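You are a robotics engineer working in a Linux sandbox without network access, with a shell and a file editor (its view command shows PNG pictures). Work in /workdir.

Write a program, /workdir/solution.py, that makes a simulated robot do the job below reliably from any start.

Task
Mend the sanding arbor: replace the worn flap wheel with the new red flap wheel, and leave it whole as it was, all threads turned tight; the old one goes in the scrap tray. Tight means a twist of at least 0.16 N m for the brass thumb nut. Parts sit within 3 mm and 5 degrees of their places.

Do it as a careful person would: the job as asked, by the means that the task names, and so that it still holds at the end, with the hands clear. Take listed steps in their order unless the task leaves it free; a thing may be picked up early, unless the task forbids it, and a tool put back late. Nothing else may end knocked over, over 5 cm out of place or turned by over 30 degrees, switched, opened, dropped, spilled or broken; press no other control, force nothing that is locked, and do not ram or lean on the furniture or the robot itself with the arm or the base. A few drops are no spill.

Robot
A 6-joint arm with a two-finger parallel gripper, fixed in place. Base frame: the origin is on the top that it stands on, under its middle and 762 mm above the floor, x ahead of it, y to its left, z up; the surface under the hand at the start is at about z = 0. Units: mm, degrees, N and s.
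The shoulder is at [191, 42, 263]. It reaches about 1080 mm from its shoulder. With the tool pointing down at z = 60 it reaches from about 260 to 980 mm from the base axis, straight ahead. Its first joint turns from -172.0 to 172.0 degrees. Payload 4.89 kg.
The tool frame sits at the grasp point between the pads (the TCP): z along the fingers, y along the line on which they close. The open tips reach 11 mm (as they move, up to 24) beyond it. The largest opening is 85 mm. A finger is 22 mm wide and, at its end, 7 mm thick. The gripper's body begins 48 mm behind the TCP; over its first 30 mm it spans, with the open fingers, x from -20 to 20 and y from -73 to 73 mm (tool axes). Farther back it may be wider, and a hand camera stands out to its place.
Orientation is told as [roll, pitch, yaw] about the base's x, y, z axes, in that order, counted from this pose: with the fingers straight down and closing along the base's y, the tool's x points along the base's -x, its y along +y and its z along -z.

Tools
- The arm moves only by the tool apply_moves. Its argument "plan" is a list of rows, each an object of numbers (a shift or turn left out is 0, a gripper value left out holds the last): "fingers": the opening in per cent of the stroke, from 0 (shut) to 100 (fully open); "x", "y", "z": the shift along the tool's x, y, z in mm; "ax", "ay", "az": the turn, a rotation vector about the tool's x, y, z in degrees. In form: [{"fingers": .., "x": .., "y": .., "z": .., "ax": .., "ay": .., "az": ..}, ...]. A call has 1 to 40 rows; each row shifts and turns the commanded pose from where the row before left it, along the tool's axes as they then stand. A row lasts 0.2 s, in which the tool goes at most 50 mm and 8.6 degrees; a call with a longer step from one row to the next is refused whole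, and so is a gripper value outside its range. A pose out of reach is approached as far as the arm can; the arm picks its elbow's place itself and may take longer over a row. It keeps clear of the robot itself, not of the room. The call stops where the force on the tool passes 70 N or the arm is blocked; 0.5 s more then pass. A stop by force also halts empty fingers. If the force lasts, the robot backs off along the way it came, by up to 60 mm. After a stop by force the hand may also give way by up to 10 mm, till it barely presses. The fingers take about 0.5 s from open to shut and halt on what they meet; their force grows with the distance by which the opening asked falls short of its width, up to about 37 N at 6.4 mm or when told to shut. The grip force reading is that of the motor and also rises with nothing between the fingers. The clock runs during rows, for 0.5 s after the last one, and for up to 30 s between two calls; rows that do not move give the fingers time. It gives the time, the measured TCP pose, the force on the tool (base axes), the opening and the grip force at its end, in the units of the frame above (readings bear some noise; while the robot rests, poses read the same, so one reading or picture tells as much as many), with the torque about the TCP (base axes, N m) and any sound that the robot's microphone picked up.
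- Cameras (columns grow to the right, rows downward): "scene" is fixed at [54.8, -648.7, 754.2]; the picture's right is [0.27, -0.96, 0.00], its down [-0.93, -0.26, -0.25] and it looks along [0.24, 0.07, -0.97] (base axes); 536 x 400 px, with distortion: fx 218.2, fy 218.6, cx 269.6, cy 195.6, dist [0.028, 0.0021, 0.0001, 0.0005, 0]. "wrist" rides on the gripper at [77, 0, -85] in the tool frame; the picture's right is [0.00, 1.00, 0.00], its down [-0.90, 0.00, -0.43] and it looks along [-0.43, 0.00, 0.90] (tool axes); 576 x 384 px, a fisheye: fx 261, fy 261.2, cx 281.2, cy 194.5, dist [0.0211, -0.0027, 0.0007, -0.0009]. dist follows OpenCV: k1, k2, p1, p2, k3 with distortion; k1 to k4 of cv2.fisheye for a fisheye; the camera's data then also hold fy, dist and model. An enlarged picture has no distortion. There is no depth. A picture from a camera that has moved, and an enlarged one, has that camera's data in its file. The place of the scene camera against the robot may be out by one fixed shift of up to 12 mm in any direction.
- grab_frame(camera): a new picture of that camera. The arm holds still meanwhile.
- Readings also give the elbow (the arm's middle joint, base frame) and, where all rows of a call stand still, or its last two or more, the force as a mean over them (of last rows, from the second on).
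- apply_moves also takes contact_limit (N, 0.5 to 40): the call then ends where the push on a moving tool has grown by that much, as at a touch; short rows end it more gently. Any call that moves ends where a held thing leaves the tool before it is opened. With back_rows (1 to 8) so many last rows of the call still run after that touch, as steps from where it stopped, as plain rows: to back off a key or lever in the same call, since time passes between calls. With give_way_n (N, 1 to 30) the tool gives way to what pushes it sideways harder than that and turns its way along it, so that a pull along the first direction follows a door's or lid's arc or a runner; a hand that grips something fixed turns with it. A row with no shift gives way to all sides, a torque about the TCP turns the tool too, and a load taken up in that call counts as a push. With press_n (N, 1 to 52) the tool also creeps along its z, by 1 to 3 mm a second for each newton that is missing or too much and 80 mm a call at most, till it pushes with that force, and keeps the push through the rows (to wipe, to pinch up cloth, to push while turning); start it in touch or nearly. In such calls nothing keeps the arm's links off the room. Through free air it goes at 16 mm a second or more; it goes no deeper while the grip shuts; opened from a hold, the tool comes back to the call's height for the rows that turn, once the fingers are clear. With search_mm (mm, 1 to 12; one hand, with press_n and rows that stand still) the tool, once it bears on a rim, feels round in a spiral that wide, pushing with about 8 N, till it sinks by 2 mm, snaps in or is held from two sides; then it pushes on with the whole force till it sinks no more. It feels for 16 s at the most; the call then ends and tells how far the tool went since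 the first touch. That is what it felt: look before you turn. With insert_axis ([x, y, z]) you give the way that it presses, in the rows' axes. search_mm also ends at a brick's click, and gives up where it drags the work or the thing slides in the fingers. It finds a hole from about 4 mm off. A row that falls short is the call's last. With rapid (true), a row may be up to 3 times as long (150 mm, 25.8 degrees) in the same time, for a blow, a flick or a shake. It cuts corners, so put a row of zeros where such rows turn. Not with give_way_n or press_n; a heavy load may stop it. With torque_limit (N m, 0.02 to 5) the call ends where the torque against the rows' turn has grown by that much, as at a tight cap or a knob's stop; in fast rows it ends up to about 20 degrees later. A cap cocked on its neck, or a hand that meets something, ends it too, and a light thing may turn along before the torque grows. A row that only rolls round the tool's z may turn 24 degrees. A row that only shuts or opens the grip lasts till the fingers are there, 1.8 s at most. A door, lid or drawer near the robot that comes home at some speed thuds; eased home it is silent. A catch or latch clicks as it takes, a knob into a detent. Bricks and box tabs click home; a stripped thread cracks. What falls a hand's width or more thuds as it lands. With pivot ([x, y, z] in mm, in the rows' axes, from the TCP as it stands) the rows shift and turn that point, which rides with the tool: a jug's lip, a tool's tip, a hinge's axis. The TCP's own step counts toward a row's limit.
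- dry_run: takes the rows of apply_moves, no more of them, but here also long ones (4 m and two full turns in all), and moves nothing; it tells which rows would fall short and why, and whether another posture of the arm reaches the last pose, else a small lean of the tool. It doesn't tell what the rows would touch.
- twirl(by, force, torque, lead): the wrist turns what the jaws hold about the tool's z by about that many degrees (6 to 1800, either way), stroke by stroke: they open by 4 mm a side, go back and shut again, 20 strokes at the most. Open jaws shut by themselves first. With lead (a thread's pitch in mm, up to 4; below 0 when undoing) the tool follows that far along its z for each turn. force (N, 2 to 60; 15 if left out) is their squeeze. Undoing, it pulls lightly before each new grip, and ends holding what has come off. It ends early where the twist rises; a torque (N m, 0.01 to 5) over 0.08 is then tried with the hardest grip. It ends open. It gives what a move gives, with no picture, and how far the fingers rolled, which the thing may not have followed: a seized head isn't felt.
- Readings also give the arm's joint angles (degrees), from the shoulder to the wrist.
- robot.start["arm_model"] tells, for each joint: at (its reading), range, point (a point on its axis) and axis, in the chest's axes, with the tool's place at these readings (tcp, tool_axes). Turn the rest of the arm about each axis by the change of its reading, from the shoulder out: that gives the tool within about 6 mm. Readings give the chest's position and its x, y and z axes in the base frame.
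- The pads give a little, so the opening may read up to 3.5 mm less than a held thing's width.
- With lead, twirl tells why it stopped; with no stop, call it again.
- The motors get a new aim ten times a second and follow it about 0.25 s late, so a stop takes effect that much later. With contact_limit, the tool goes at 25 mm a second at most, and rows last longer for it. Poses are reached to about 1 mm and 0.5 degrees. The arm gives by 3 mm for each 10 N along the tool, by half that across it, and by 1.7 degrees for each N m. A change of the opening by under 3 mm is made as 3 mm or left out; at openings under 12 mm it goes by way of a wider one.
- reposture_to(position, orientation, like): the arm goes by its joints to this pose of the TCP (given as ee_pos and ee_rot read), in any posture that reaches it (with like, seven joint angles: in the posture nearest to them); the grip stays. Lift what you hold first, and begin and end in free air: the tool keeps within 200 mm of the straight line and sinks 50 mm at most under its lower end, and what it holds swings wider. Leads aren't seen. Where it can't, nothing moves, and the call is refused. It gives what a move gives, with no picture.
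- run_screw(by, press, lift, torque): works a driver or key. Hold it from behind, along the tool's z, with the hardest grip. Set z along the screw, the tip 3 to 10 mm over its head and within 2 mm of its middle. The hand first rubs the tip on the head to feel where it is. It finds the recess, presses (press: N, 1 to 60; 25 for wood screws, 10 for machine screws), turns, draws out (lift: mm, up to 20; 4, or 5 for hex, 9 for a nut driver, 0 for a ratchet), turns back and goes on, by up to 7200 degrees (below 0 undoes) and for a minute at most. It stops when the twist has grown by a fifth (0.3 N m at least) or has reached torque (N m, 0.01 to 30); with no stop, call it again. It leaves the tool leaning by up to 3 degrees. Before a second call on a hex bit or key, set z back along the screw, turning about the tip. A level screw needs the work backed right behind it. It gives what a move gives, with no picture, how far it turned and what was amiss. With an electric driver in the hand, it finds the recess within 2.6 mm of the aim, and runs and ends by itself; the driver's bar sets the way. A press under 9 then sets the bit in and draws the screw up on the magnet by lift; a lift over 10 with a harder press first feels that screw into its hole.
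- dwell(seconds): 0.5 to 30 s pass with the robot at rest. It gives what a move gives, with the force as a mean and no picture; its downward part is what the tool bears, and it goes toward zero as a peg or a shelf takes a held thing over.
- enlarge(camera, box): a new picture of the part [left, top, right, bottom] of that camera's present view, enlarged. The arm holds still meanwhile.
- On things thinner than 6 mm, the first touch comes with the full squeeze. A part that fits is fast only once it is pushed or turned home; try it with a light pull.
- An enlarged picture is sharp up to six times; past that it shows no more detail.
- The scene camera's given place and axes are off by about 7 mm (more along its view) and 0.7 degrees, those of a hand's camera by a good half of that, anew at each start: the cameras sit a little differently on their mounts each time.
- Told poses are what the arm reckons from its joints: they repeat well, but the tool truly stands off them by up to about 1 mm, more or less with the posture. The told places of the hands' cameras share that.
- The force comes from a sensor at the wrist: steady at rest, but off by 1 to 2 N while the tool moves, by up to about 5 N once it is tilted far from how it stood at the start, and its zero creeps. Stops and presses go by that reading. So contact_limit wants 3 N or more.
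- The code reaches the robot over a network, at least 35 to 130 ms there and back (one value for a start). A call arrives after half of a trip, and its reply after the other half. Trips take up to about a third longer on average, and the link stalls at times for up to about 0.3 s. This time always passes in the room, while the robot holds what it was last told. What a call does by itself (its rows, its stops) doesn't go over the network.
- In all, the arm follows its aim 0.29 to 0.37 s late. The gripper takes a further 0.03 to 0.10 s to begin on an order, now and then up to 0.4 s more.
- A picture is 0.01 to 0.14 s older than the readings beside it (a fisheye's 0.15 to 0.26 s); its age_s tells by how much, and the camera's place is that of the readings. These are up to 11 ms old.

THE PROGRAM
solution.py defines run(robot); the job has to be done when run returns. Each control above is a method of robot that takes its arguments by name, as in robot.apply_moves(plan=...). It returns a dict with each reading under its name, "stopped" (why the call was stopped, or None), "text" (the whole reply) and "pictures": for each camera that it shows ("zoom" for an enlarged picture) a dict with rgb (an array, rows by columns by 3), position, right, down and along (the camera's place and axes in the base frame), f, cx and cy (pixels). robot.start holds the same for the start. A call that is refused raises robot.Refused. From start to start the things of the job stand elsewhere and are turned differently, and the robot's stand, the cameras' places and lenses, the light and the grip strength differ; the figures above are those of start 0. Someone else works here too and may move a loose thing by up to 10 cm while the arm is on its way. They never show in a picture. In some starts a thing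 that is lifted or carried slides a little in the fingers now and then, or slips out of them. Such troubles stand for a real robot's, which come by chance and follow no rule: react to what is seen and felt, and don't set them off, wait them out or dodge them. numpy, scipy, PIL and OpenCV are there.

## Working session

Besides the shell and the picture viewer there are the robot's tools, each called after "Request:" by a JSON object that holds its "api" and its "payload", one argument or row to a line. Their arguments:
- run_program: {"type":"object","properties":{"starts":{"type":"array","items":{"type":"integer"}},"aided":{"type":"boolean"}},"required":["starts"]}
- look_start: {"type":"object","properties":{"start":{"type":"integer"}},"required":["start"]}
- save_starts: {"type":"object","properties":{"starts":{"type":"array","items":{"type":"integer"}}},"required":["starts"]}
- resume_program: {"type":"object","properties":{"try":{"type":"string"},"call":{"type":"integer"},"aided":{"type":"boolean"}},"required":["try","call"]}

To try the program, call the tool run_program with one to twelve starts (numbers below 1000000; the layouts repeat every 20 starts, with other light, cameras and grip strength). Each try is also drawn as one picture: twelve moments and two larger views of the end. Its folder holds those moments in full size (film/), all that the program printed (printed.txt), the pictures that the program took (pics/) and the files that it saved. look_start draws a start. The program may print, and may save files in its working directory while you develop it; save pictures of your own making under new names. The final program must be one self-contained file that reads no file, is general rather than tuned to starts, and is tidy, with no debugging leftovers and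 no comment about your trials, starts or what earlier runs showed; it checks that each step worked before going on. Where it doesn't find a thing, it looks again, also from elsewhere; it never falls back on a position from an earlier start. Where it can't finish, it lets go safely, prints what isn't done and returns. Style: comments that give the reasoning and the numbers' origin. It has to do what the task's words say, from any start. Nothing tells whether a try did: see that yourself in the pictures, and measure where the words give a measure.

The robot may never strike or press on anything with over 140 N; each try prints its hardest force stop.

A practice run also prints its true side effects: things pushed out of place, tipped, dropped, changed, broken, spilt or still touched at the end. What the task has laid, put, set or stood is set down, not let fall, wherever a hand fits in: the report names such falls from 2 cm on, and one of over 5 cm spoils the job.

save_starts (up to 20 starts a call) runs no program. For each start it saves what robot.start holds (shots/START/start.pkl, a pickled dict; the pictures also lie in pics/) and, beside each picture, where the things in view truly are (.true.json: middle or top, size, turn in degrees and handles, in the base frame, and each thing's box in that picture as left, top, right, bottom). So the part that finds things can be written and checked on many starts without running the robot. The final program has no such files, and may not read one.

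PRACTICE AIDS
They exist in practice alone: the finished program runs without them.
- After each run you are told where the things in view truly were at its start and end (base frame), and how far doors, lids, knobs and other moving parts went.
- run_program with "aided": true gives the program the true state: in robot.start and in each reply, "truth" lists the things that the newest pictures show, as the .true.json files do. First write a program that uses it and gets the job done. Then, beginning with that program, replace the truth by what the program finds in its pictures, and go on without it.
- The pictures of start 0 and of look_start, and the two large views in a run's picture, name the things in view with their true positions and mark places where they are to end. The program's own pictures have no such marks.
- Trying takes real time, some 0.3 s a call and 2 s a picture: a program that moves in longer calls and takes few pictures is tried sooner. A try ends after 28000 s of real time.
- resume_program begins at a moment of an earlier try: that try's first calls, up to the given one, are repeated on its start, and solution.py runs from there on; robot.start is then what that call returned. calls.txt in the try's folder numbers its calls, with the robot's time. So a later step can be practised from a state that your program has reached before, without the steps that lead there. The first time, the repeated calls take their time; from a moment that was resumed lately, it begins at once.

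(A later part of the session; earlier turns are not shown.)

```bash
cd /workdir && cat dev/build.sh && cat dev/p0_head.py dev/p1_vision.py
```

```text
#!/bin/bash
# build.sh final | dev [extra hook files]
cd /workdir
cat dev/p0_head.py dev/p1_vision.py dev/p2_arm.py dev/p3_bench.py dev/p4_job.py > dev/core.py
if [ "$1" = final ]; then cp dev/core.py solution.py; else shift; cat dev/core.py dev/hook.py "$@" > solution.py; fi
python -m py_compile solution.py && wc -l solution.py
"""Mend the sanding arbor: nut, flange and worn wheel come off; red wheel, flange and nut go on.

Every part is moved by the same loop: find it with the hand camera, stop if it already is where it belongs,
else pick it up and deliver it. A part that was moved, slid or dropped is thus simply found and fetched again.
Units are mm, degrees and N; heights count from the bench top.
"""
import functools
import itertools

import cv2
import numpy as np
from scipy.ndimage import map_coordinates
from scipy.optimize import least_squares
from scipy.spatial import cKDTree
from scipy.spatial.transform import Rotation

UP = np.array([0.0, 0.0, 1.0])


# ---------------------------------------------------------------- geometry

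def unit(v):
    return np.asarray(v, float) / np.linalg.norm(v)


def turn(axis, degrees):
    return cv2.Rodrigues(unit(axis) * np.radians(degrees))[0]


def angle(a, b):
    return np.degrees(np.arctan2(np.linalg.norm(np.cross(a, b)), np.dot(a, b)))


def swing(a, b):
    """The shortest rotation that takes direction a to direction b."""
    normal = np.cross(a, b)
    if np.linalg.norm(normal) < 1e-9:
        normal = np.cross(a, [0.6, 0.8, 0])
    return turn(normal, angle(a, b))


def wrap(degrees):
    return (degrees + 180) % 360 - 180


def at_height(point, z):
    return np.array([point[0], point[1], z], float)


def gap(a, b):
    """Distance as seen from above."""
    return float(np.hypot(a[0] - b[0], a[1] - b[1]))


def ring(radius, angles, z):
    return np.stack(np.broadcast_arrays(radius * np.cos(angles), radius * np.sin(angles), z), -1)


def hand_down(yaw, pitch=0.0):
    """Tool axes (as columns), fingers down. A positive pitch about the closing line raises the camera's side."""
    return turn(UP, yaw) @ turn([0, 1, 0], pitch) @ np.diag([-1.0, 1.0, -1.0])


def yaw_of(axes):
    return np.degrees(np.arctan2(-axes[0, 1], axes[1, 1]))


def tip_reach(opening):
    """How far the finger tips stand beyond the TCP: they swing on 57 mm links, from 11 mm (open) to 24."""
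    return np.sqrt(56.8 ** 2 - (opening / 2 - 5.3) ** 2) - 32.3


class Pose:
    """Where a round part is: the middle of its lower face, and the direction from there to its upper face."""

    def __init__(self, foot, axis=UP, score=0.0):
        self.foot, self.axis, self.score = np.array(foot, float), unit(axis), score

    def at(self, height):
        return self.foot + height * self.axis

    @property
    def tilt(self):
        return angle(self.axis, UP)

    def seen_from(self, origin, axes):
        return Pose((self.foot - origin) @ axes, self.axis @ axes, self.score)

    def carried_by(self, origin, axes):
        return Pose(origin + axes @ self.foot, axes @ self.axis, self.score)


# ---------------------------------------------------------------- pictures

class View:
    """A picture with its camera. mount corrects the told camera: a shift (mm) and a turn (degrees) in its own axes."""

    def __init__(self, picture, mount=np.zeros(6), hand=None):
        self.data, self.rgb, self.hand = picture, picture.get("rgb"), hand
        self.focal = np.array([picture["f"], picture.get("fy", picture["f"])])
        self.middle = np.array([picture["cx"], picture["cy"]])
        self.model = picture.get("model")
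        self.memo = {}
        self.remount(mount)

    def remount(self, mount):
        told = Rotation.from_matrix(np.array([self.data[k] for k in ("right", "down", "along")]).T).as_matrix()
        self.eye = np.asarray(self.data["position"]) + told @ mount[:3]
        self.axes = told @ Rotation.from_rotvec(mount[3:], degrees=True).as_matrix()

    def project(self, points):
        v = (np.asarray(points, float) - self.eye) @ self.axes
        k = self.data.get("dist")
        if self.model == "fisheye":
            r = np.hypot(v[..., 0], v[..., 1]) + 1e-9
            t = np.arctan2(r, v[..., 2])
            flat = v[..., :2] * (t * np.polyval([k[3], k[2], k[1], k[0], 1], np.minimum(t, 1.4) ** 2) / r)[..., None]
        else:
            flat = v[..., :2] / np.maximum(v[..., 2:], 1e-3)
            if self.model == "radial":
                flat = flat * np.polyval([k[4], k[1], k[0], 1], np.minimum((flat ** 2).sum(-1), 4))[..., None]
        return flat * self.focal + self.middle

    def ray(self, pixel):
        flat = (np.asarray(pixel, float) - self.middle) / self.focal
        if self.model:
            undistort = cv2.fisheye.undistortPoints if self.model == "fisheye" else cv2.undistortPoints
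            flat = undistort(flat.reshape(1, 1, 2), np.eye(3), np.asarray(self.data["dist"], float)).ravel()
        return self.axes @ unit([flat[0], flat[1], 1])

    def on_level(self, pixel, z):
        ray = self.ray(pixel)
        return self.eye + ray * (z - self.eye[2]) / ray[2]

    def px_per_mm(self, point):
        return self.focal[0] / np.linalg.norm(point - self.eye)

    def shows(self, pixels, margin=2):
        height, width = self.rgb.shape[:2]
        return ((pixels > margin) & (pixels < np.array([width, height]) - 1 - margin)).all(-1)

    def behind_fingers(self, points):
        """Which points the hand's own fingers (22 mm wide, 7 thick at the end, then thicker) hide."""
        if self.hand is None:
            return np.zeros(len(points), bool)
        tcp, axes, opening = self.hand
        eye, local = (self.eye - tcp) @ axes, (points - tcp) @ axes
        hidden = np.zeros(len(points), bool)
        for x in np.linspace(-11.5, 11.5, 7):
            share = (x - eye[0]) / np.minimum(local[:, 0] - eye[0], -1e-6)
            _, y, z = (eye + share[:, None] * (local - eye)).T
            back, side = tip_reach(opening) + 1 - z, np.abs(y) - opening / 2
            hidden |= (share < 1) & (back > 0) & (side > -0.7) & (side < 8 + 0.7 * back)
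        return hidden

    def tensor(self, blur):
        """The colour structure tensor (xx, xy, yy): edges of any colour or polarity, as bare metal needs.

        The square root evens out dark and bright; the unit is the picture's noise, taken from its flat areas.
        """
        blur = max(0.8, round(blur * 2) / 2)
        if blur not in self.memo:
            image = cv2.GaussianBlur(np.sqrt(self.rgb.astype(np.float32) + 4), (0, 0), blur)
            gx, gy = (cv2.Sobel(image, cv2.CV_32F, *order) for order in ((1, 0), (0, 1)))
            field = np.stack([(gx * gx).sum(2), (gx * gy).sum(2), (gy * gy).sum(2)])
            self.memo[blur] = field / (np.percentile(field[0] + field[2], 30) + 0.05 / blur)
        return self.memo[blur]

    def grain(self, scale, smear):
        """The direction across the lines within smear mm, as a complex number of twice its angle, 1 long if clear."""
        key = round(scale), smear
        if key not in self.memo:
            xx, xy, yy = (cv2.GaussianBlur(part, (0, 0), smear * scale) for part in self.tensor(0.3 * scale))
            self.memo[key] = (xx - yy + 2j * xy) / (xx + yy + 8)
        return self.memo[key]


def hues(rgb):
    """log(red / green) and log(blue / green): brightness drops out, and a colour cast is a constant shift."""
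    logs = np.log(rgb.astype(np.float32) + 8)
    return logs[..., [0, 2]] - logs[..., 1:2]


class Chart:
    """A picture redrawn as a square map of the level on which centre lies."""

    def __init__(self, view, centre, half, cell):
        steps = np.arange(-half, half, cell) + cell / 2
        self.cell = cell
        self.points = centre + np.stack(np.meshgrid(steps, steps, [0.0]), -1)[:, :, 0]
        pixels = view.project(self.points).astype(np.float32)
        self.seen = view.shows(pixels) & ((self.points - view.eye) @ view.axes[:, 2] > 0)
        self.seen &= ~view.behind_fingers(self.points.reshape(-1, 3)).reshape(self.seen.shape)
        smooth = cv2.GaussianBlur(view.rgb, (0, 0), max(0.6, 0.4 * cell * view.px_per_mm(centre)))
        self.rgb = cv2.remap(smooth, pixels, None, cv2.INTER_LINEAR)
        self.hue = hues(self.rgb)

    def green(self):
        """A warm or cold cast moves the two hues against each other, so their sum marks green in any light."""
        return self.seen & (self.hue.sum(-1) < -0.24) & (self.hue[..., 0] < 0.08) & (self.hue[..., 1] < -0.05)

    def blobs(self, mask, least):
        """The points of each patch of at least that area, largest first; thin lines don't count."""
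        mask = cv2.morphologyEx((mask & self.seen).astype(np.uint8), cv2.MORPH_OPEN, np.ones((3, 3)))
        count, labels, stats, _ = cv2.connectedComponentsWithStats(mask)
        kept = [i for i in range(1, count) if stats[i, cv2.CC_STAT_AREA] * self.cell ** 2 >= least]
        return sorted((self.points[labels == i] for i in kept), key=len, reverse=True)


class Shape:
    """A turned part: stacked cylinders (radius, from, to) and the circles (radius, height) that show as edges.

    The flaps of a wheel show on its faces as lines that all touch one circle, of radius flaps.
    """

    def __init__(self, solids, rims, flaps=0):
        self.solids, self.rims, self.flaps = solids, rims, flaps
        self.radius = max(r for r, _, _ in solids)
        self.height = max(top for _, _, top in solids)

    def middle(self, pose):
        return pose.at(self.height / 2)

    def lowest(self, pose):
        lean = np.sin(np.radians(pose.tilt))
        return min(pose.at(z)[2] - r * lean for r, *ends in self.solids for z in ends)

    def highest(self, pose):
        lean = np.sin(np.radians(pose.tilt))
        return max(pose.at(z)[2] + r * lean for r, *ends in self.solids for z in ends)

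    def around(self, middle, axis):
        return Pose(middle - unit(axis) * self.height / 2, axis)

    def outline(self, pose, view):
        """The lines that the view can show, in the part's own axes: points, tangents, and which ones are flaps."""
        frame = swing(UP, pose.axis)
        eye = (view.eye - pose.foot) @ frame
        lines = []
        for r, z in self.rims:
            a = np.linspace(0, 2 * np.pi, int(24 + 3 * min(r, 16)), endpoint=False)
            lines.append(np.c_[ring(r, a, z), ring(1, a + np.pi / 2, 0), 0 * a])
        reach, bearing = np.hypot(eye[0], eye[1]), np.arctan2(eye[1], eye[0])
        for r, low, high in self.solids:
            if reach > r + 15 and high - low > 5:
                a, z = np.meshgrid(bearing + np.array([-1, 1]) * np.arccos(r / reach), np.arange(low + 1.5, high - 1, 1.5))
                lines.append(np.c_[ring(r, a.ravel(), z.ravel()), ring(0, a.ravel(), 1), 0 * a.ravel()])
        if self.flaps:
            a = np.linspace(0, 2 * np.pi, 36, endpoint=False)
            for r in (18, 20.5, 23):
                lines += [np.c_[ring(r, a, z), ring(1, a + np.arcsin(self.flaps / r), 0), 0 * a + 1]
                          for z in self.solids[0][1:]]
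        lines = np.vstack(lines)
        points = lines[:, :3]
        toward = (eye - points) / np.linalg.norm(eye - points, axis=1)[:, None]
        path = points[:, None] + toward[:, None] * np.geomspace(0.4, 70, 36)[:, None]
        radial, z = np.hypot(path[..., 0], path[..., 1]), path[..., 2]
        seen = ~view.behind_fingers(pose.foot + points @ frame.T)
        for r, low, high in self.solids:
            seen &= ~((radial < r - 0.5) & (z > low + 0.3) & (z < high - 0.4)).any(1)
        return points[seen], lines[seen, 3:6], lines[seen, 6] > 0


def drawn(view, pose, points, tangents):
    """Pixels and unit normals of a part's lines."""
    frame = swing(UP, pose.axis)
    pixels = view.project(pose.foot + points @ frame.T)
    along = view.project(pose.foot + (points + 0.1 * tangents) @ frame.T) - pixels
    along /= np.linalg.norm(along, axis=1)[:, None] + 1e-9
    return pixels, along[:, ::-1] * [1, -1]


def slide(shape, view, pose, reach, smear):
    """Shift the outline over the picture by up to reach mm to where the picture's lines run along it best.

    Returns the pixel that the part's middle goes to, and the agreement there (1 at best).
    """
    middle = shape.middle(pose)
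    scale = view.px_per_mm(middle)
    step = max(1, int(smear * scale))
    pixels, normals = drawn(view, pose, *shape.outline(pose, view)[:2])
    near = view.shows(pixels, -reach * scale)
    if near.sum() < 20:
        return view.project(middle), 0.0
    n = int(reach * scale / step) + 1
    field = np.pad(view.grain(scale, smear)[::step, ::step], 2 * n + 2)
    votes = np.zeros((2 * n + 1, 2 * n + 1))
    for (u, v), (nx, ny) in zip(np.rint(pixels[near] / step).astype(int) + n + 2, normals[near]):
        votes += (field[v:v + 2 * n + 1, u:u + 2 * n + 1] * complex(nx, -ny) ** 2).real
    v, u = np.unravel_index(votes.argmax(), votes.shape)
    return view.project(middle) + step * np.array([u - n, v - n]), votes.max() / len(pixels)


def snap(view, pixels, normals, scale, spread):
    """For each outline point: the offset (px) along its normal to the likeliest edge, and that edge's weight."""
    offsets = np.linspace(-2.5, 2.5, 31) * spread * scale
    path = pixels[:, None] + normals[:, None] * offsets[:, None]
    xx, xy, yy = (map_coordinates(part, [path[..., 1], path[..., 0]], order=1, mode="nearest")
                  for part in view.tensor(0.3 * spread * scale))
    nx, ny = normals[:, :1], normals[:, 1:]
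    across = nx * nx * xx + 2 * nx * ny * xy + ny * ny * yy
    left, here, right = (np.sqrt(np.maximum(across[:, i:29 + i], 0)) for i in range(3))
    clear = np.clip((2 * across - xx - yy) / (xx + yy + 40), 0, 1)[:, 1:-1]
    merit = clear * ((here >= left) & (here > right)) * np.exp(-0.5 * (offsets[1:-1] / (spread * scale)) ** 2)
    rows, best = np.arange(len(pixels)), (merit * here ** 0.3).argmax(1)
    left, here, right = left[rows, best], here[rows, best], right[rows, best]
    between = np.clip(0.5 * (right - left) / np.maximum(2 * here - left - right, 1e-6), -0.5, 0.5)
    return offsets[best + 1] + between * (offsets[1] - offsets[0]), merit[rows, best] * view.shows(pixels)


def matches(shape, view, pose, spread):
    """Points of the part, the picture's lines on which they should lie (a pixel and a normal per mm), and weights.

    A rim's point belongs on the nearest edge. A flap's line, as the picture shows it, has to touch the flaps' circle.
    """
    points, tangents, flap = shape.outline(pose, view)
    pixels, normals = drawn(view, pose, points, tangents)
    scale = view.px_per_mm(shape.middle(pose))
    offsets, weights = snap(view, pixels, normals, scale, max(spread, 0.9 / scale))
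    if flap.any():
        grain = map_coordinates(view.grain(scale, 1.0), pixels[flap].T[::-1], order=1)
        astray = np.angle(grain * (normals[flap] @ [1, -1j]) ** 2, deg=True) / 2
        offsets[flap], weights[flap] = 0, np.abs(grain) * np.exp(-0.5 * (astray / (6 + 4 * spread)) ** 2)
        normals[flap] = ring(1, np.angle(grain) / 2, 0)[:, :2]
        points[flap] -= tangents[flap] * (points[flap] * tangents[flap]).sum(1)[:, None]
    return points, pixels + normals * offsets[:, None], normals / scale, weights


def refine(shape, views, pose, belief=None, spreads=(1.2, 0.8, 0.5, 0.3, 0.3)):
    """Pull a pose onto the lines in the views, with a search band (mm) that narrows.

    belief(pose) gives further residuals, each in units of its standard deviation. The score of the result is
    the share of the outline that has a line on it.
    """
    for spread in spreads:
        frame, middle = swing(UP, pose.axis), shape.middle(pose)
        terms = [(view, *matches(shape, view, pose, spread)) for view in views]

        def moved(x):
            tipped = Rotation.from_rotvec(frame[:, :2] @ x[3:], degrees=True).as_matrix() @ frame
            return shape.around(middle + x[:3], tipped[:, 2]), tipped

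        def residuals(x):
            trial, tipped = moved(x)
            # Neighbouring points err together, so each counts as if good to 1 mm only.
            parts = [np.sqrt(w) * ((view.project(trial.foot + p @ tipped.T) - goal) * n).sum(1)
                     for view, p, goal, n, w in terms]
            return np.concatenate(parts + [0.02 * x] + ([belief(trial)] if belief else []))

        x, base = np.zeros(5), residuals(np.zeros(5))
        slopes = np.array([(residuals(x + 0.01 * e) - base) / 0.01 for e in np.eye(5)]).T
        pose = moved(np.linalg.lstsq(slopes, -base, rcond=None)[0])[0]
    weights = np.concatenate([term[4] for term in terms])
    pose.score = float(weights.sum() / max(len(weights), 40))
    return pose


def standing(z, within=0.3):
    """The belief that a part stands upright on a face at height z."""
    return lambda pose: np.r_[pose.axis[:2] / np.radians(0.3), (pose.foot[2] - z) / within]


def find_level(shape, view, guess, reach, belief):
    """Fit a part that is within reach of the guess, about as high and turned alike."""
    pose = guess
    for limit, smear in ((reach, 0.8), (2, 0.3)):
        pixel, _ = slide(shape, view, pose, limit, smear)
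        pose = shape.around(view.on_level(pixel, shape.middle(pose)[2]), pose.axis)
    return refine(shape, [view], pose, belief)


def slide_in_all(shape, views, pose, reach, smear):
    """Slide the outline in each view and put the part where the rays meet; if they miss each other, the score is 0."""
    found = [slide(shape, view, pose, reach, smear) for view in views]
    across = [np.eye(3) - np.outer(ray, ray) for ray in (view.ray(px) for view, (px, _) in zip(views, found))]
    middle = np.linalg.lstsq(sum(across), sum(a @ view.eye for a, view in zip(across, views)), rcond=None)[0]
    if max(np.linalg.norm(a @ (middle - view.eye)) for a, view in zip(across, views)) > 3:
        return Pose(pose.foot, pose.axis, 0.0)
    result = shape.around(middle, pose.axis)
    result.score = np.mean([score for _, score in found])
    return result


def find_any(shape, views, middle, reach, doubt):
    """The likeliest pose of a part within reach of a point, however it lies; doubt(pose) is taken off its score.

    On a level face it stands upright, stands on its head or lies on its side; else it leans on something.
    Each of these is rarer than the one before and has more freedom to fit, so it has to score somewhat better.
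    """
    def axes(*tilts):
        return [ring(np.sin(t), a, np.cos(t)) for t in np.radians(tilts) for a in np.radians(range(0, 360, 30))]

    def level(pose):
        return pose.axis[:2] / np.radians(0.1)

    def sideways(pose):
        return pose.axis[2:] / np.radians(0.1)

    best = Pose(middle)
    for handicap, belief, guesses in ((0, level, [UP]), (0.03, level, [-UP]), (0.06, sideways, axes(90)),
                                      (0.08, None, axes(20, 45, 70, 110, 135, 160))):
        rough = [slide_in_all(shape, views, shape.around(middle, axis), reach, 1.0) for axis in guesses]
        for pose in sorted(rough, key=lambda p: -p.score)[:4]:
            if pose.score > 0:
                pose = refine(shape, views, pose, belief, spreads=(1.5, 1.2))
                pose = refine(shape, views, slide_in_all(shape, views, pose, 2, 0.3), belief)
                pose.score -= handicap + doubt(pose)
                best = max(best, pose, key=lambda p: p.score)
    return best


def calibrate(shape, views, guess):
    """The hand camera's true seat, and a standing part's place, from views of it with the hand turned and shifted.

    The seat is believed to be as told within 2.5 mm across the view, 5 mm along it and 0.4 degrees.
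    """
    x, z = np.r_[np.zeros(6), guess.foot[:2]], guess.foot[2]
    for reach, within in ((16, 3), (4, 1), (2, 0.3)):
        fits, rays = [], []
        for view in views:
            view.remount(x[:6])
            fits.append(find_level(shape, view, Pose([*x[6:], z]), reach, standing(z, within)))
            rays.append(unit((fits[-1].at(shape.height) - view.eye) @ view.axes))

        def residuals(x):
            parts = [x[:6] / [2.5, 2.5, 5, 0.4, 0.4, 0.4]]
            for view, ray in zip(views, rays):
                view.remount(x[:6])
                parts.append(np.cross((np.r_[x[6:], z + shape.height] - view.eye) @ view.axes, ray) / 0.15)
            return np.concatenate(parts)

        x = least_squares(residuals, x, loss="soft_l1").x
    miss = 0.15 * np.abs(residuals(x)[6:]).max()
    return x[:6], Pose([*x[6:], z], UP, np.median([fit.score for fit in fits])), miss
```

```bash
cd /workdir && cat dev/p2_arm.py dev/p3_bench.py
```

```text
# ---------------------------------------------------------------- the arm

class Setback(Exception):
    """A step went wrong in a way that looking again may mend."""


class GiveUp(Exception):
    """The job can't be finished."""


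class Arm:
    """Moves given as goals in the base frame, and pictures aimed at points."""

    def __init__(self, robot):
        self.robot, self.model = robot, robot.start["arm_model"]
        self.chest = np.array(robot.start["chest position"])
        self.mount, self.laden = np.zeros(6), False
        self.note(robot.start)
        self.aim = self.axes
        self.lens = robot.start["pictures"]["wrist"]
        camera = View(self.lens)
        self.eye, self.eye_axes = (camera.eye - self.tcp) @ self.axes, self.axes.T @ camera.axes

    def note(self, reply):
        self.tcp, self.joints = np.array(reply["ee_pos"], float), np.array(reply["joint angles"], float)
        self.axes = Rotation.from_euler("xyz", reply["ee_rot"], degrees=True).as_matrix() @ hand_down(0)
        self.opening, self.twist = reply["gripper_width"], -reply["moment"][2]
        self.force = np.array(reply.get("mean force", reply["ft_force"]), float)
        self.stopped = reply["stopped"] or ""
        # The thinnest grip, on the flange's hub, is 22 mm.
        if self.laden and (self.opening < 15 or "left the tool" in self.stopped):
            self.laden = False
            raise Setback("the part slipped out of the fingers")
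        return reply

    def chain(self, joints):
        """The joints' points and axes, and the tool's place and axes, at these joint angles."""
        rotation, shift, points, axes = np.eye(3), self.chest, [], []
        for point, axis, change in zip(self.model["point"], self.model["axis"], np.subtract(joints, self.model["at"])):
            points.append(rotation @ point + shift)
            axes.append(rotation @ axis)
            rotation = rotation @ cv2.Rodrigues(np.multiply(axis, np.radians(change)))[0]
            shift = points[-1] - rotation @ point
        tool_axes = rotation @ np.transpose(self.model["tool_axes"])
        return np.array(points), np.array(axes), rotation @ self.model["tcp"] + shift, tool_axes

    def posture(self, tcp, axes):
        """Joint angles for a pose, by Newton steps from the present ones; None if the joints' ranges don't allow it."""
        joints = self.joints.copy()
        joints[6] -= wrap(yaw_of(axes) - yaw_of(self.axes))
        for _ in range(30):
            points, lines, at, turned = self.chain(joints)
            miss = np.r_[tcp - at, 300 * Rotation.from_matrix(axes @ turned.T).as_rotvec()]
            if np.linalg.norm(miss) < 1:
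                joints[6] = wrap(joints[6])
                low, high = np.transpose(self.model["range"])
                # The elbow stays well bent: the model is good to 6 mm, and a stretched arm can't be steered.
                margin = np.array([3, 3, -1, 16, 3, 3, 2])
                return joints if np.all((joints > low + margin) & (joints < high - margin)) else None
            step = np.linalg.lstsq(np.c_[np.cross(lines, at - points), 300 * lines].T, miss, rcond=None)[0]
            joints += np.degrees(step) * min(1, 0.4 / np.abs(step).max())
        return None

    def nearest(self, goal, axes):
        """The goal, drawn in toward the robot as far as the arm's reach demands."""
        inward = -unit(at_height(goal, 0))
        for pull in range(0, 300, 8):
            if self.posture(goal + pull * inward, axes) is not None:
                return goal + pull * inward
        raise Setback("the hand can't get there")

    def rows(self, plan, **options):
        """Run rows. True if they ended at a touch; any other early end is a setback."""
        for first in range(0, len(plan), 40):
            self.note(self.robot.apply_moves(plan=plan[first:first + 40], **options))
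            if self.stopped and not options:
                raise Setback(self.stopped)
            if self.stopped:
                return True
        return False

    def line(self, way, start, step, roll=0, rest=np.zeros(3)):
        """Rows for a straight shift with a roll about the vertical and a further turn in the tool's own axes."""
        count = int(max(np.linalg.norm(way) / step, (abs(roll) + np.linalg.norm(rest)) / 8)) + 1
        plan, before = [], start
        for share in np.arange(1, count + 1) / count:
            after = turn(UP, roll * share) @ start @ Rotation.from_rotvec(rest * share, degrees=True).as_matrix()
            row = np.r_[way @ before / count, Rotation.from_matrix(before.T @ after).as_rotvec(degrees=True)]
            plan.append(dict(zip(("x", "y", "z", "ax", "ay", "az"), map(float, row))))
            before = after
        return plan

    def move(self, goal, axes=None, step=45, opening=None, over=0, **options):
        """Go to a pose, rolling the way round that the last joint allows. True if it ended at a touch.

        The way is straight, or with over, up to that height, across and down.
        """
        self.aim = self.aim if axes is None else axes
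        start = self.nearest(at_height(self.tcp, over), self.axes) if self.tcp[2] < over - 3 else self.tcp
        end = self.nearest(at_height(goal, over), self.aim) if goal[2] < over - 3 else goal
        roll, joints = wrap(yaw_of(self.aim) - yaw_of(self.axes)), self.posture(end, self.aim)
        if joints is not None:
            roll += 360 * round((self.joints[6] + joints[0] - self.joints[0] - roll - joints[6]) / 360)
        rest = Rotation.from_matrix((turn(UP, roll) @ self.axes).T @ self.aim).as_rotvec(degrees=True)
        plan = self.line(end - start, self.axes, step, roll, rest)
        # The arm follows 0.3 s late: rows at rest keep it from cutting corners, and at the end let it catch up,
        # so that the force is a mean and the next picture isn't stale.
        if start is not self.tcp:
            plan = self.line(start - self.tcp, self.axes, step) + [{}] + plan
        if end is not goal:
            plan += [{}] + self.line(goal - end, self.aim, step)
        if opening is not None:
            plan[0]["fingers"] = min(100.0, float(opening) / 0.85)
        touched = self.rows(plan + [{}, {}], **options)
        if not touched and np.linalg.norm(goal - self.tcp) > 8:
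            raise Setback("the hand didn't get to its goal")
        return touched

    def settle(self, goal, axes=None):
        """A move with corrections, for a pose is reached only to 1 mm and the bores have 0.4 mm of play."""
        for _ in range(3):
            self.move(goal, axes)
            if gap(goal, self.tcp) < 0.6:
                break

    def rise(self, z):
        if self.tcp[2] < z - 3:
            self.move(self.nearest(at_height(self.tcp, z), self.aim))

    def shut(self):
        self.rows([{"fingers": 0}, {}, {}])

    def open(self, opening):
        self.laden = False
        self.rows([{"fingers": min(100.0, float(opening) / 0.85)}, {}, {}])

    def twirl(self, by, **options):
        """Turn the nut; returns how far the fingers rolled. The hand may end with another yaw."""
        self.laden = False
        reply = self.note(self.robot.twirl(by=float(by), **options))
        self.laden = self.opening < 35
        self.aim = hand_down(yaw_of(self.axes))
        return abs(reply.get("fingers rolled", 0))

    def look(self, point=None, radius=0):
        """The hand camera's whole picture, or an enlargement of radius mm round a point."""
        if point is None:
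            picture = self.robot.grab_frame(camera="wrist")["pictures"]["wrist"]
        else:
            now = dict(zip(("right", "down", "along"), (self.axes @ self.eye_axes).T))
            whole = View({**self.lens, **now, "position": self.tcp + self.axes @ self.eye}, self.mount)
            # A box of 96 px is enlarged six times, beyond which there is no more detail.
            half = int(np.clip(radius * whole.px_per_mm(point), 48, 150))
            u, v = np.clip(whole.project(point), half, np.array(whole.rgb.shape[1::-1]) - half).astype(int).tolist()
            box = [u - half, v - half, u + half, v + half]
            picture = self.robot.enlarge(camera="wrist", box=box)["pictures"]["zoom"]
        return View(picture, self.mount, (self.tcp, self.axes, self.opening))

    def unfold(self, toward):
        """An arm that reaches backward over its shoulder can't stretch far: swing it round to face a point.

        It goes by upright, drawn-in postures 40 degrees apart, which keep the hand high above the bench.
        """
        if self.joints[1] > -50:
            return
        self.move(self.tcp + 120 * UP)
        first, last = self.joints[0], np.degrees(np.arctan2(toward[1], toward[0]))
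        for count, base in enumerate(np.linspace(first, last, int(abs(last - first) / 40) + 2)[1:]):
            like = [float(q) for q in (base, *((-28, 0, 112, 84) if count else (-15, 0, 90, 75)), 90, base)]
            self.note(self.robot.reposture_to(position=self.chain(like)[2].tolist(), orientation=[0, 0, 0], like=like))
        self.aim = hand_down(0)


# ---------------------------------------------------------------- the parts and the bench

class Part(Shape):
    """A part of the arbor.

    hue is its colour less the mat's, seat the height of its lower face when mounted. A grip is the height on the
    part where the pads bear, the width there, and how far the finger tips go past that height.
    """

    def __init__(self, name, solids, rims, hue, seat, grip, tilted_grip=None, flaps=0):
        super().__init__(solids, rims, flaps)
        self.name, self.hue, self.seat = name, np.array(hue), seat
        self.grip, self.tilted_grip = grip, tilted_grip or grip


# The sizes are those of the parts themselves; most rims come in pairs, being the two edges of a 0.7 mm chamfer.
WHEEL = dict(solids=[(29, 1.5, 28.5), (13.7, 0, 30)], flaps=8.4, seat=74, grip=(15, 58, 5),
             rims=[(13.7, 30), (5.1, 30), (4.4, 29.3), (26.5, 28.5), (13.7, 0), (5.1, 0), (4.4, 0.7), (26.5, 1.5)])
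WORN = Part("worn flap wheel", hue=(0.21, 0.06), **WHEEL)
RED = Part("red flap wheel", hue=(1.06, -0.15), **WHEEL)
FLANGE = Part("clamping flange", hue=(0.23, 0.03), seat=104, grip=(8.7, 22, 3.4), tilted_grip=(2, 36, 7),
              solids=[(17.9, 0, 4), (11, 4, 13)],
              rims=[(17.9, 0.6), (17.9, 3.3), (17.2, 4), (10.9, 12.3), (10.2, 13), (5, 13), (4.4, 12.2),
                    (17.2, 0), (5, 0), (4.4, 0.8)])
NUT = Part("brass thumb nut", hue=(0.45, -0.82), seat=117.6, grip=(9.5, 29.5, 7.3),
           solids=[(14.6, 4, 15), (9, 0, 4)],
           rims=[(14.6, 14.2), (14, 15), (14.6, 4.7), (4.9, 15), (4.2, 14.2), (4.9, 0), (4.2, 0.8), (8.3, 0), (9, 0.8),
                 (9.1, 3.3), (13.9, 4)])
SPINDLE = Part("spindle", hue=(0.23, 0.03), seat=74, grip=None,
               solids=[(17.9, -4, 0), (3.6, 0, 33), (4, 33, 51)], rims=[(17.6, 0), (4, 33), (4, 50), (3, 51)])
TRAY_HUE = np.array([0.83, -0.59])
MAT_TOP, TRAY_FLOOR, TRAY_RIM, HOLDER_TOP, SPINDLE_TIP = 12, 16, 47, 57, 125
HOLDER_HALF, TRAY_HALF = np.array([42, 52]), 70
PITCH = 1.25
# Travel height of the TCP: a held wheel hangs 30 mm below it and has to pass over the spindle.
CLEAR = 175


def likely_mats(pictures):
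    """Places and headings where a green patch like the 620 x 300 mm mat lies within reach, best first."""
    charts = [Chart(View(picture), MAT_TOP * UP, 1300, 10) for picture in pictures]
    green, points = sum(chart.green().astype(np.float32) for chart in charts), charts[0].points
    offsets = np.stack(np.meshgrid(*[np.arange(-420, 421, 10)] * 2, [0]), -1)[:, :, 0]
    headings, scores = np.arange(0, 180, 15), []
    for heading in headings:
        beyond = (np.abs(offsets @ turn(UP, heading))[..., :2] - [150, 310]).max(-1)
        scores.append(cv2.filter2D(green, -1, ((beyond < 0) - 0.5 * ((beyond > 20) & (beyond < 80))).astype(np.float32)))
    reach = np.hypot(points[..., 0], points[..., 1])
    best = np.max(scores, 0) * (reach > 300) * (reach < 1000)
    least = max(100, 0.6 * best.max())
    for _ in range(3):
        cell = np.unravel_index(best.argmax(), best.shape)
        if best[cell] > least:
            yield points[cell], headings[np.argmax(scores, 0)[cell]]
        best[np.linalg.norm(points - points[cell], axis=-1) < 300] = 0


def box_distance(points, half):
    """Signed distance, seen from above, to an upright box round the origin."""
    beyond = np.abs(points[..., :2]) - half
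    return np.linalg.norm(np.maximum(beyond, 0), axis=-1) + np.minimum(beyond.max(-1), 0)


@functools.cache
def hand_points(opening):
    """Points on the hand's outside in tool axes: the fingers, which thicken toward the knuckles, camera and wrist."""
    points = [(x * min(11 + 0.15 * back, 20), side * (opening / 2 + out), tip_reach(opening) - back)
              for back in (0, 10, 25, 45, 70, 95) for out in (0, min(7 + 0.55 * max(back - 10, 0), 38))
              for x in (-1, 0, 1) for side in (-1, 1)]
    for a in np.radians(np.arange(0, 360, 30)):
        points += [(r * np.cos(a), r * np.sin(a), z) for r, z in ((40, -85), (45, -130), (50, -180), (60, -240))]
        points += [(77 + r * np.cos(a), r * np.sin(a), z) for r, z in ((18, -58), (32, -85), (25, -115))]
    return np.array(points)


class Bench:
    """The mat and what stands on it. The mat's axes: x toward the back, where the leaflet leans, y along it."""

    def __init__(self, middle, heading, half=(150, 310)):
        # The robot works from the front.
        self.yaw = heading if middle @ turn(UP, heading)[:, 0] > 0 else heading + 180
        self.middle, self.axes, self.half = at_height(middle, 0), turn(UP, self.yaw), np.array(half)
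        self.hue = self.tray = self.arbor = None

    def local(self, points, origin=None):
        return (points - at_height(self.middle if origin is None else origin, 0)) @ self.axes

    def place(self, x, y, z):
        return self.middle + self.axes @ [x, y, z]

    def on_mat(self, points, margin=0):
        return box_distance(self.local(points), self.half) < -margin

    def in_tray(self, points, margin=0):
        return box_distance(self.local(points, self.tray), TRAY_HALF) < -margin

    def floor(self, points):
        """Height of what a thing would rest on."""
        on_holder = box_distance(self.local(points, self.arbor), HOLDER_HALF - 2) < 0
        return np.select([on_holder, self.in_tray(points), self.on_mat(points)], [HOLDER_TOP, TRAY_FLOOR, MAT_TOP], 0)

    def near(self, points):
        """On or round the mat, but short of the leaflet, which pictures the same parts."""
        return self.on_mat(points, -300) & (self.local(points)[..., 0] < self.half[0] + 30)

    def coloured(self, chart, hue, within):
        return self.near(chart.points) & (np.linalg.norm(chart.hue - self.hue - hue, axis=-1) < within)

    def clutter(self, view, centre, half):
        """Points of the mat that something covers, the tray and the holder aside."""
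        chart = Chart(view, at_height(centre, MAT_TOP + 12), half, 2)
        covered = ~self.coloured(chart, 0, 0.17) & self.on_mat(chart.points, 12) & ~self.in_tray(chart.points, -12)
        covered &= box_distance(self.local(chart.points, self.arbor), HOLDER_HALF) > 0
        return np.vstack(chart.blobs(covered, 30) + [np.empty((0, 3))])

    def clearance(self, points, clutter, stack_top):
        """The least distance from these points to anything that stands on the bench; clutter is a tree of points."""
        local, from_arbor = self.local(points), self.local(points, self.arbor)
        radial = np.hypot(from_arbor[:, 0], from_arbor[:, 1])
        uprights = [(box_distance(from_arbor, HOLDER_HALF), HOLDER_TOP), (radial - 30, stack_top),
                    (radial - 16, SPINDLE_TIP + 8), (self.half[0] + 20 - local[:, 0], 600),
                    (np.abs(box_distance(self.local(points, self.tray), TRAY_HALF)) - 4, TRAY_RIM),
                    # Drill bits stand in a rack beyond the mat's end.
                    (np.maximum(self.half[1] + 90 - np.abs(local[:, 1]), 40 - local[:, 0]), 125)]
        if clutter:
            uprights.append((clutter.query(points[:, :2], distance_upper_bound=40)[0] - 2, MAT_TOP + 32))
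        return min(np.maximum(beside, points[:, 2] - top).min() for beside, top in uprights)
```

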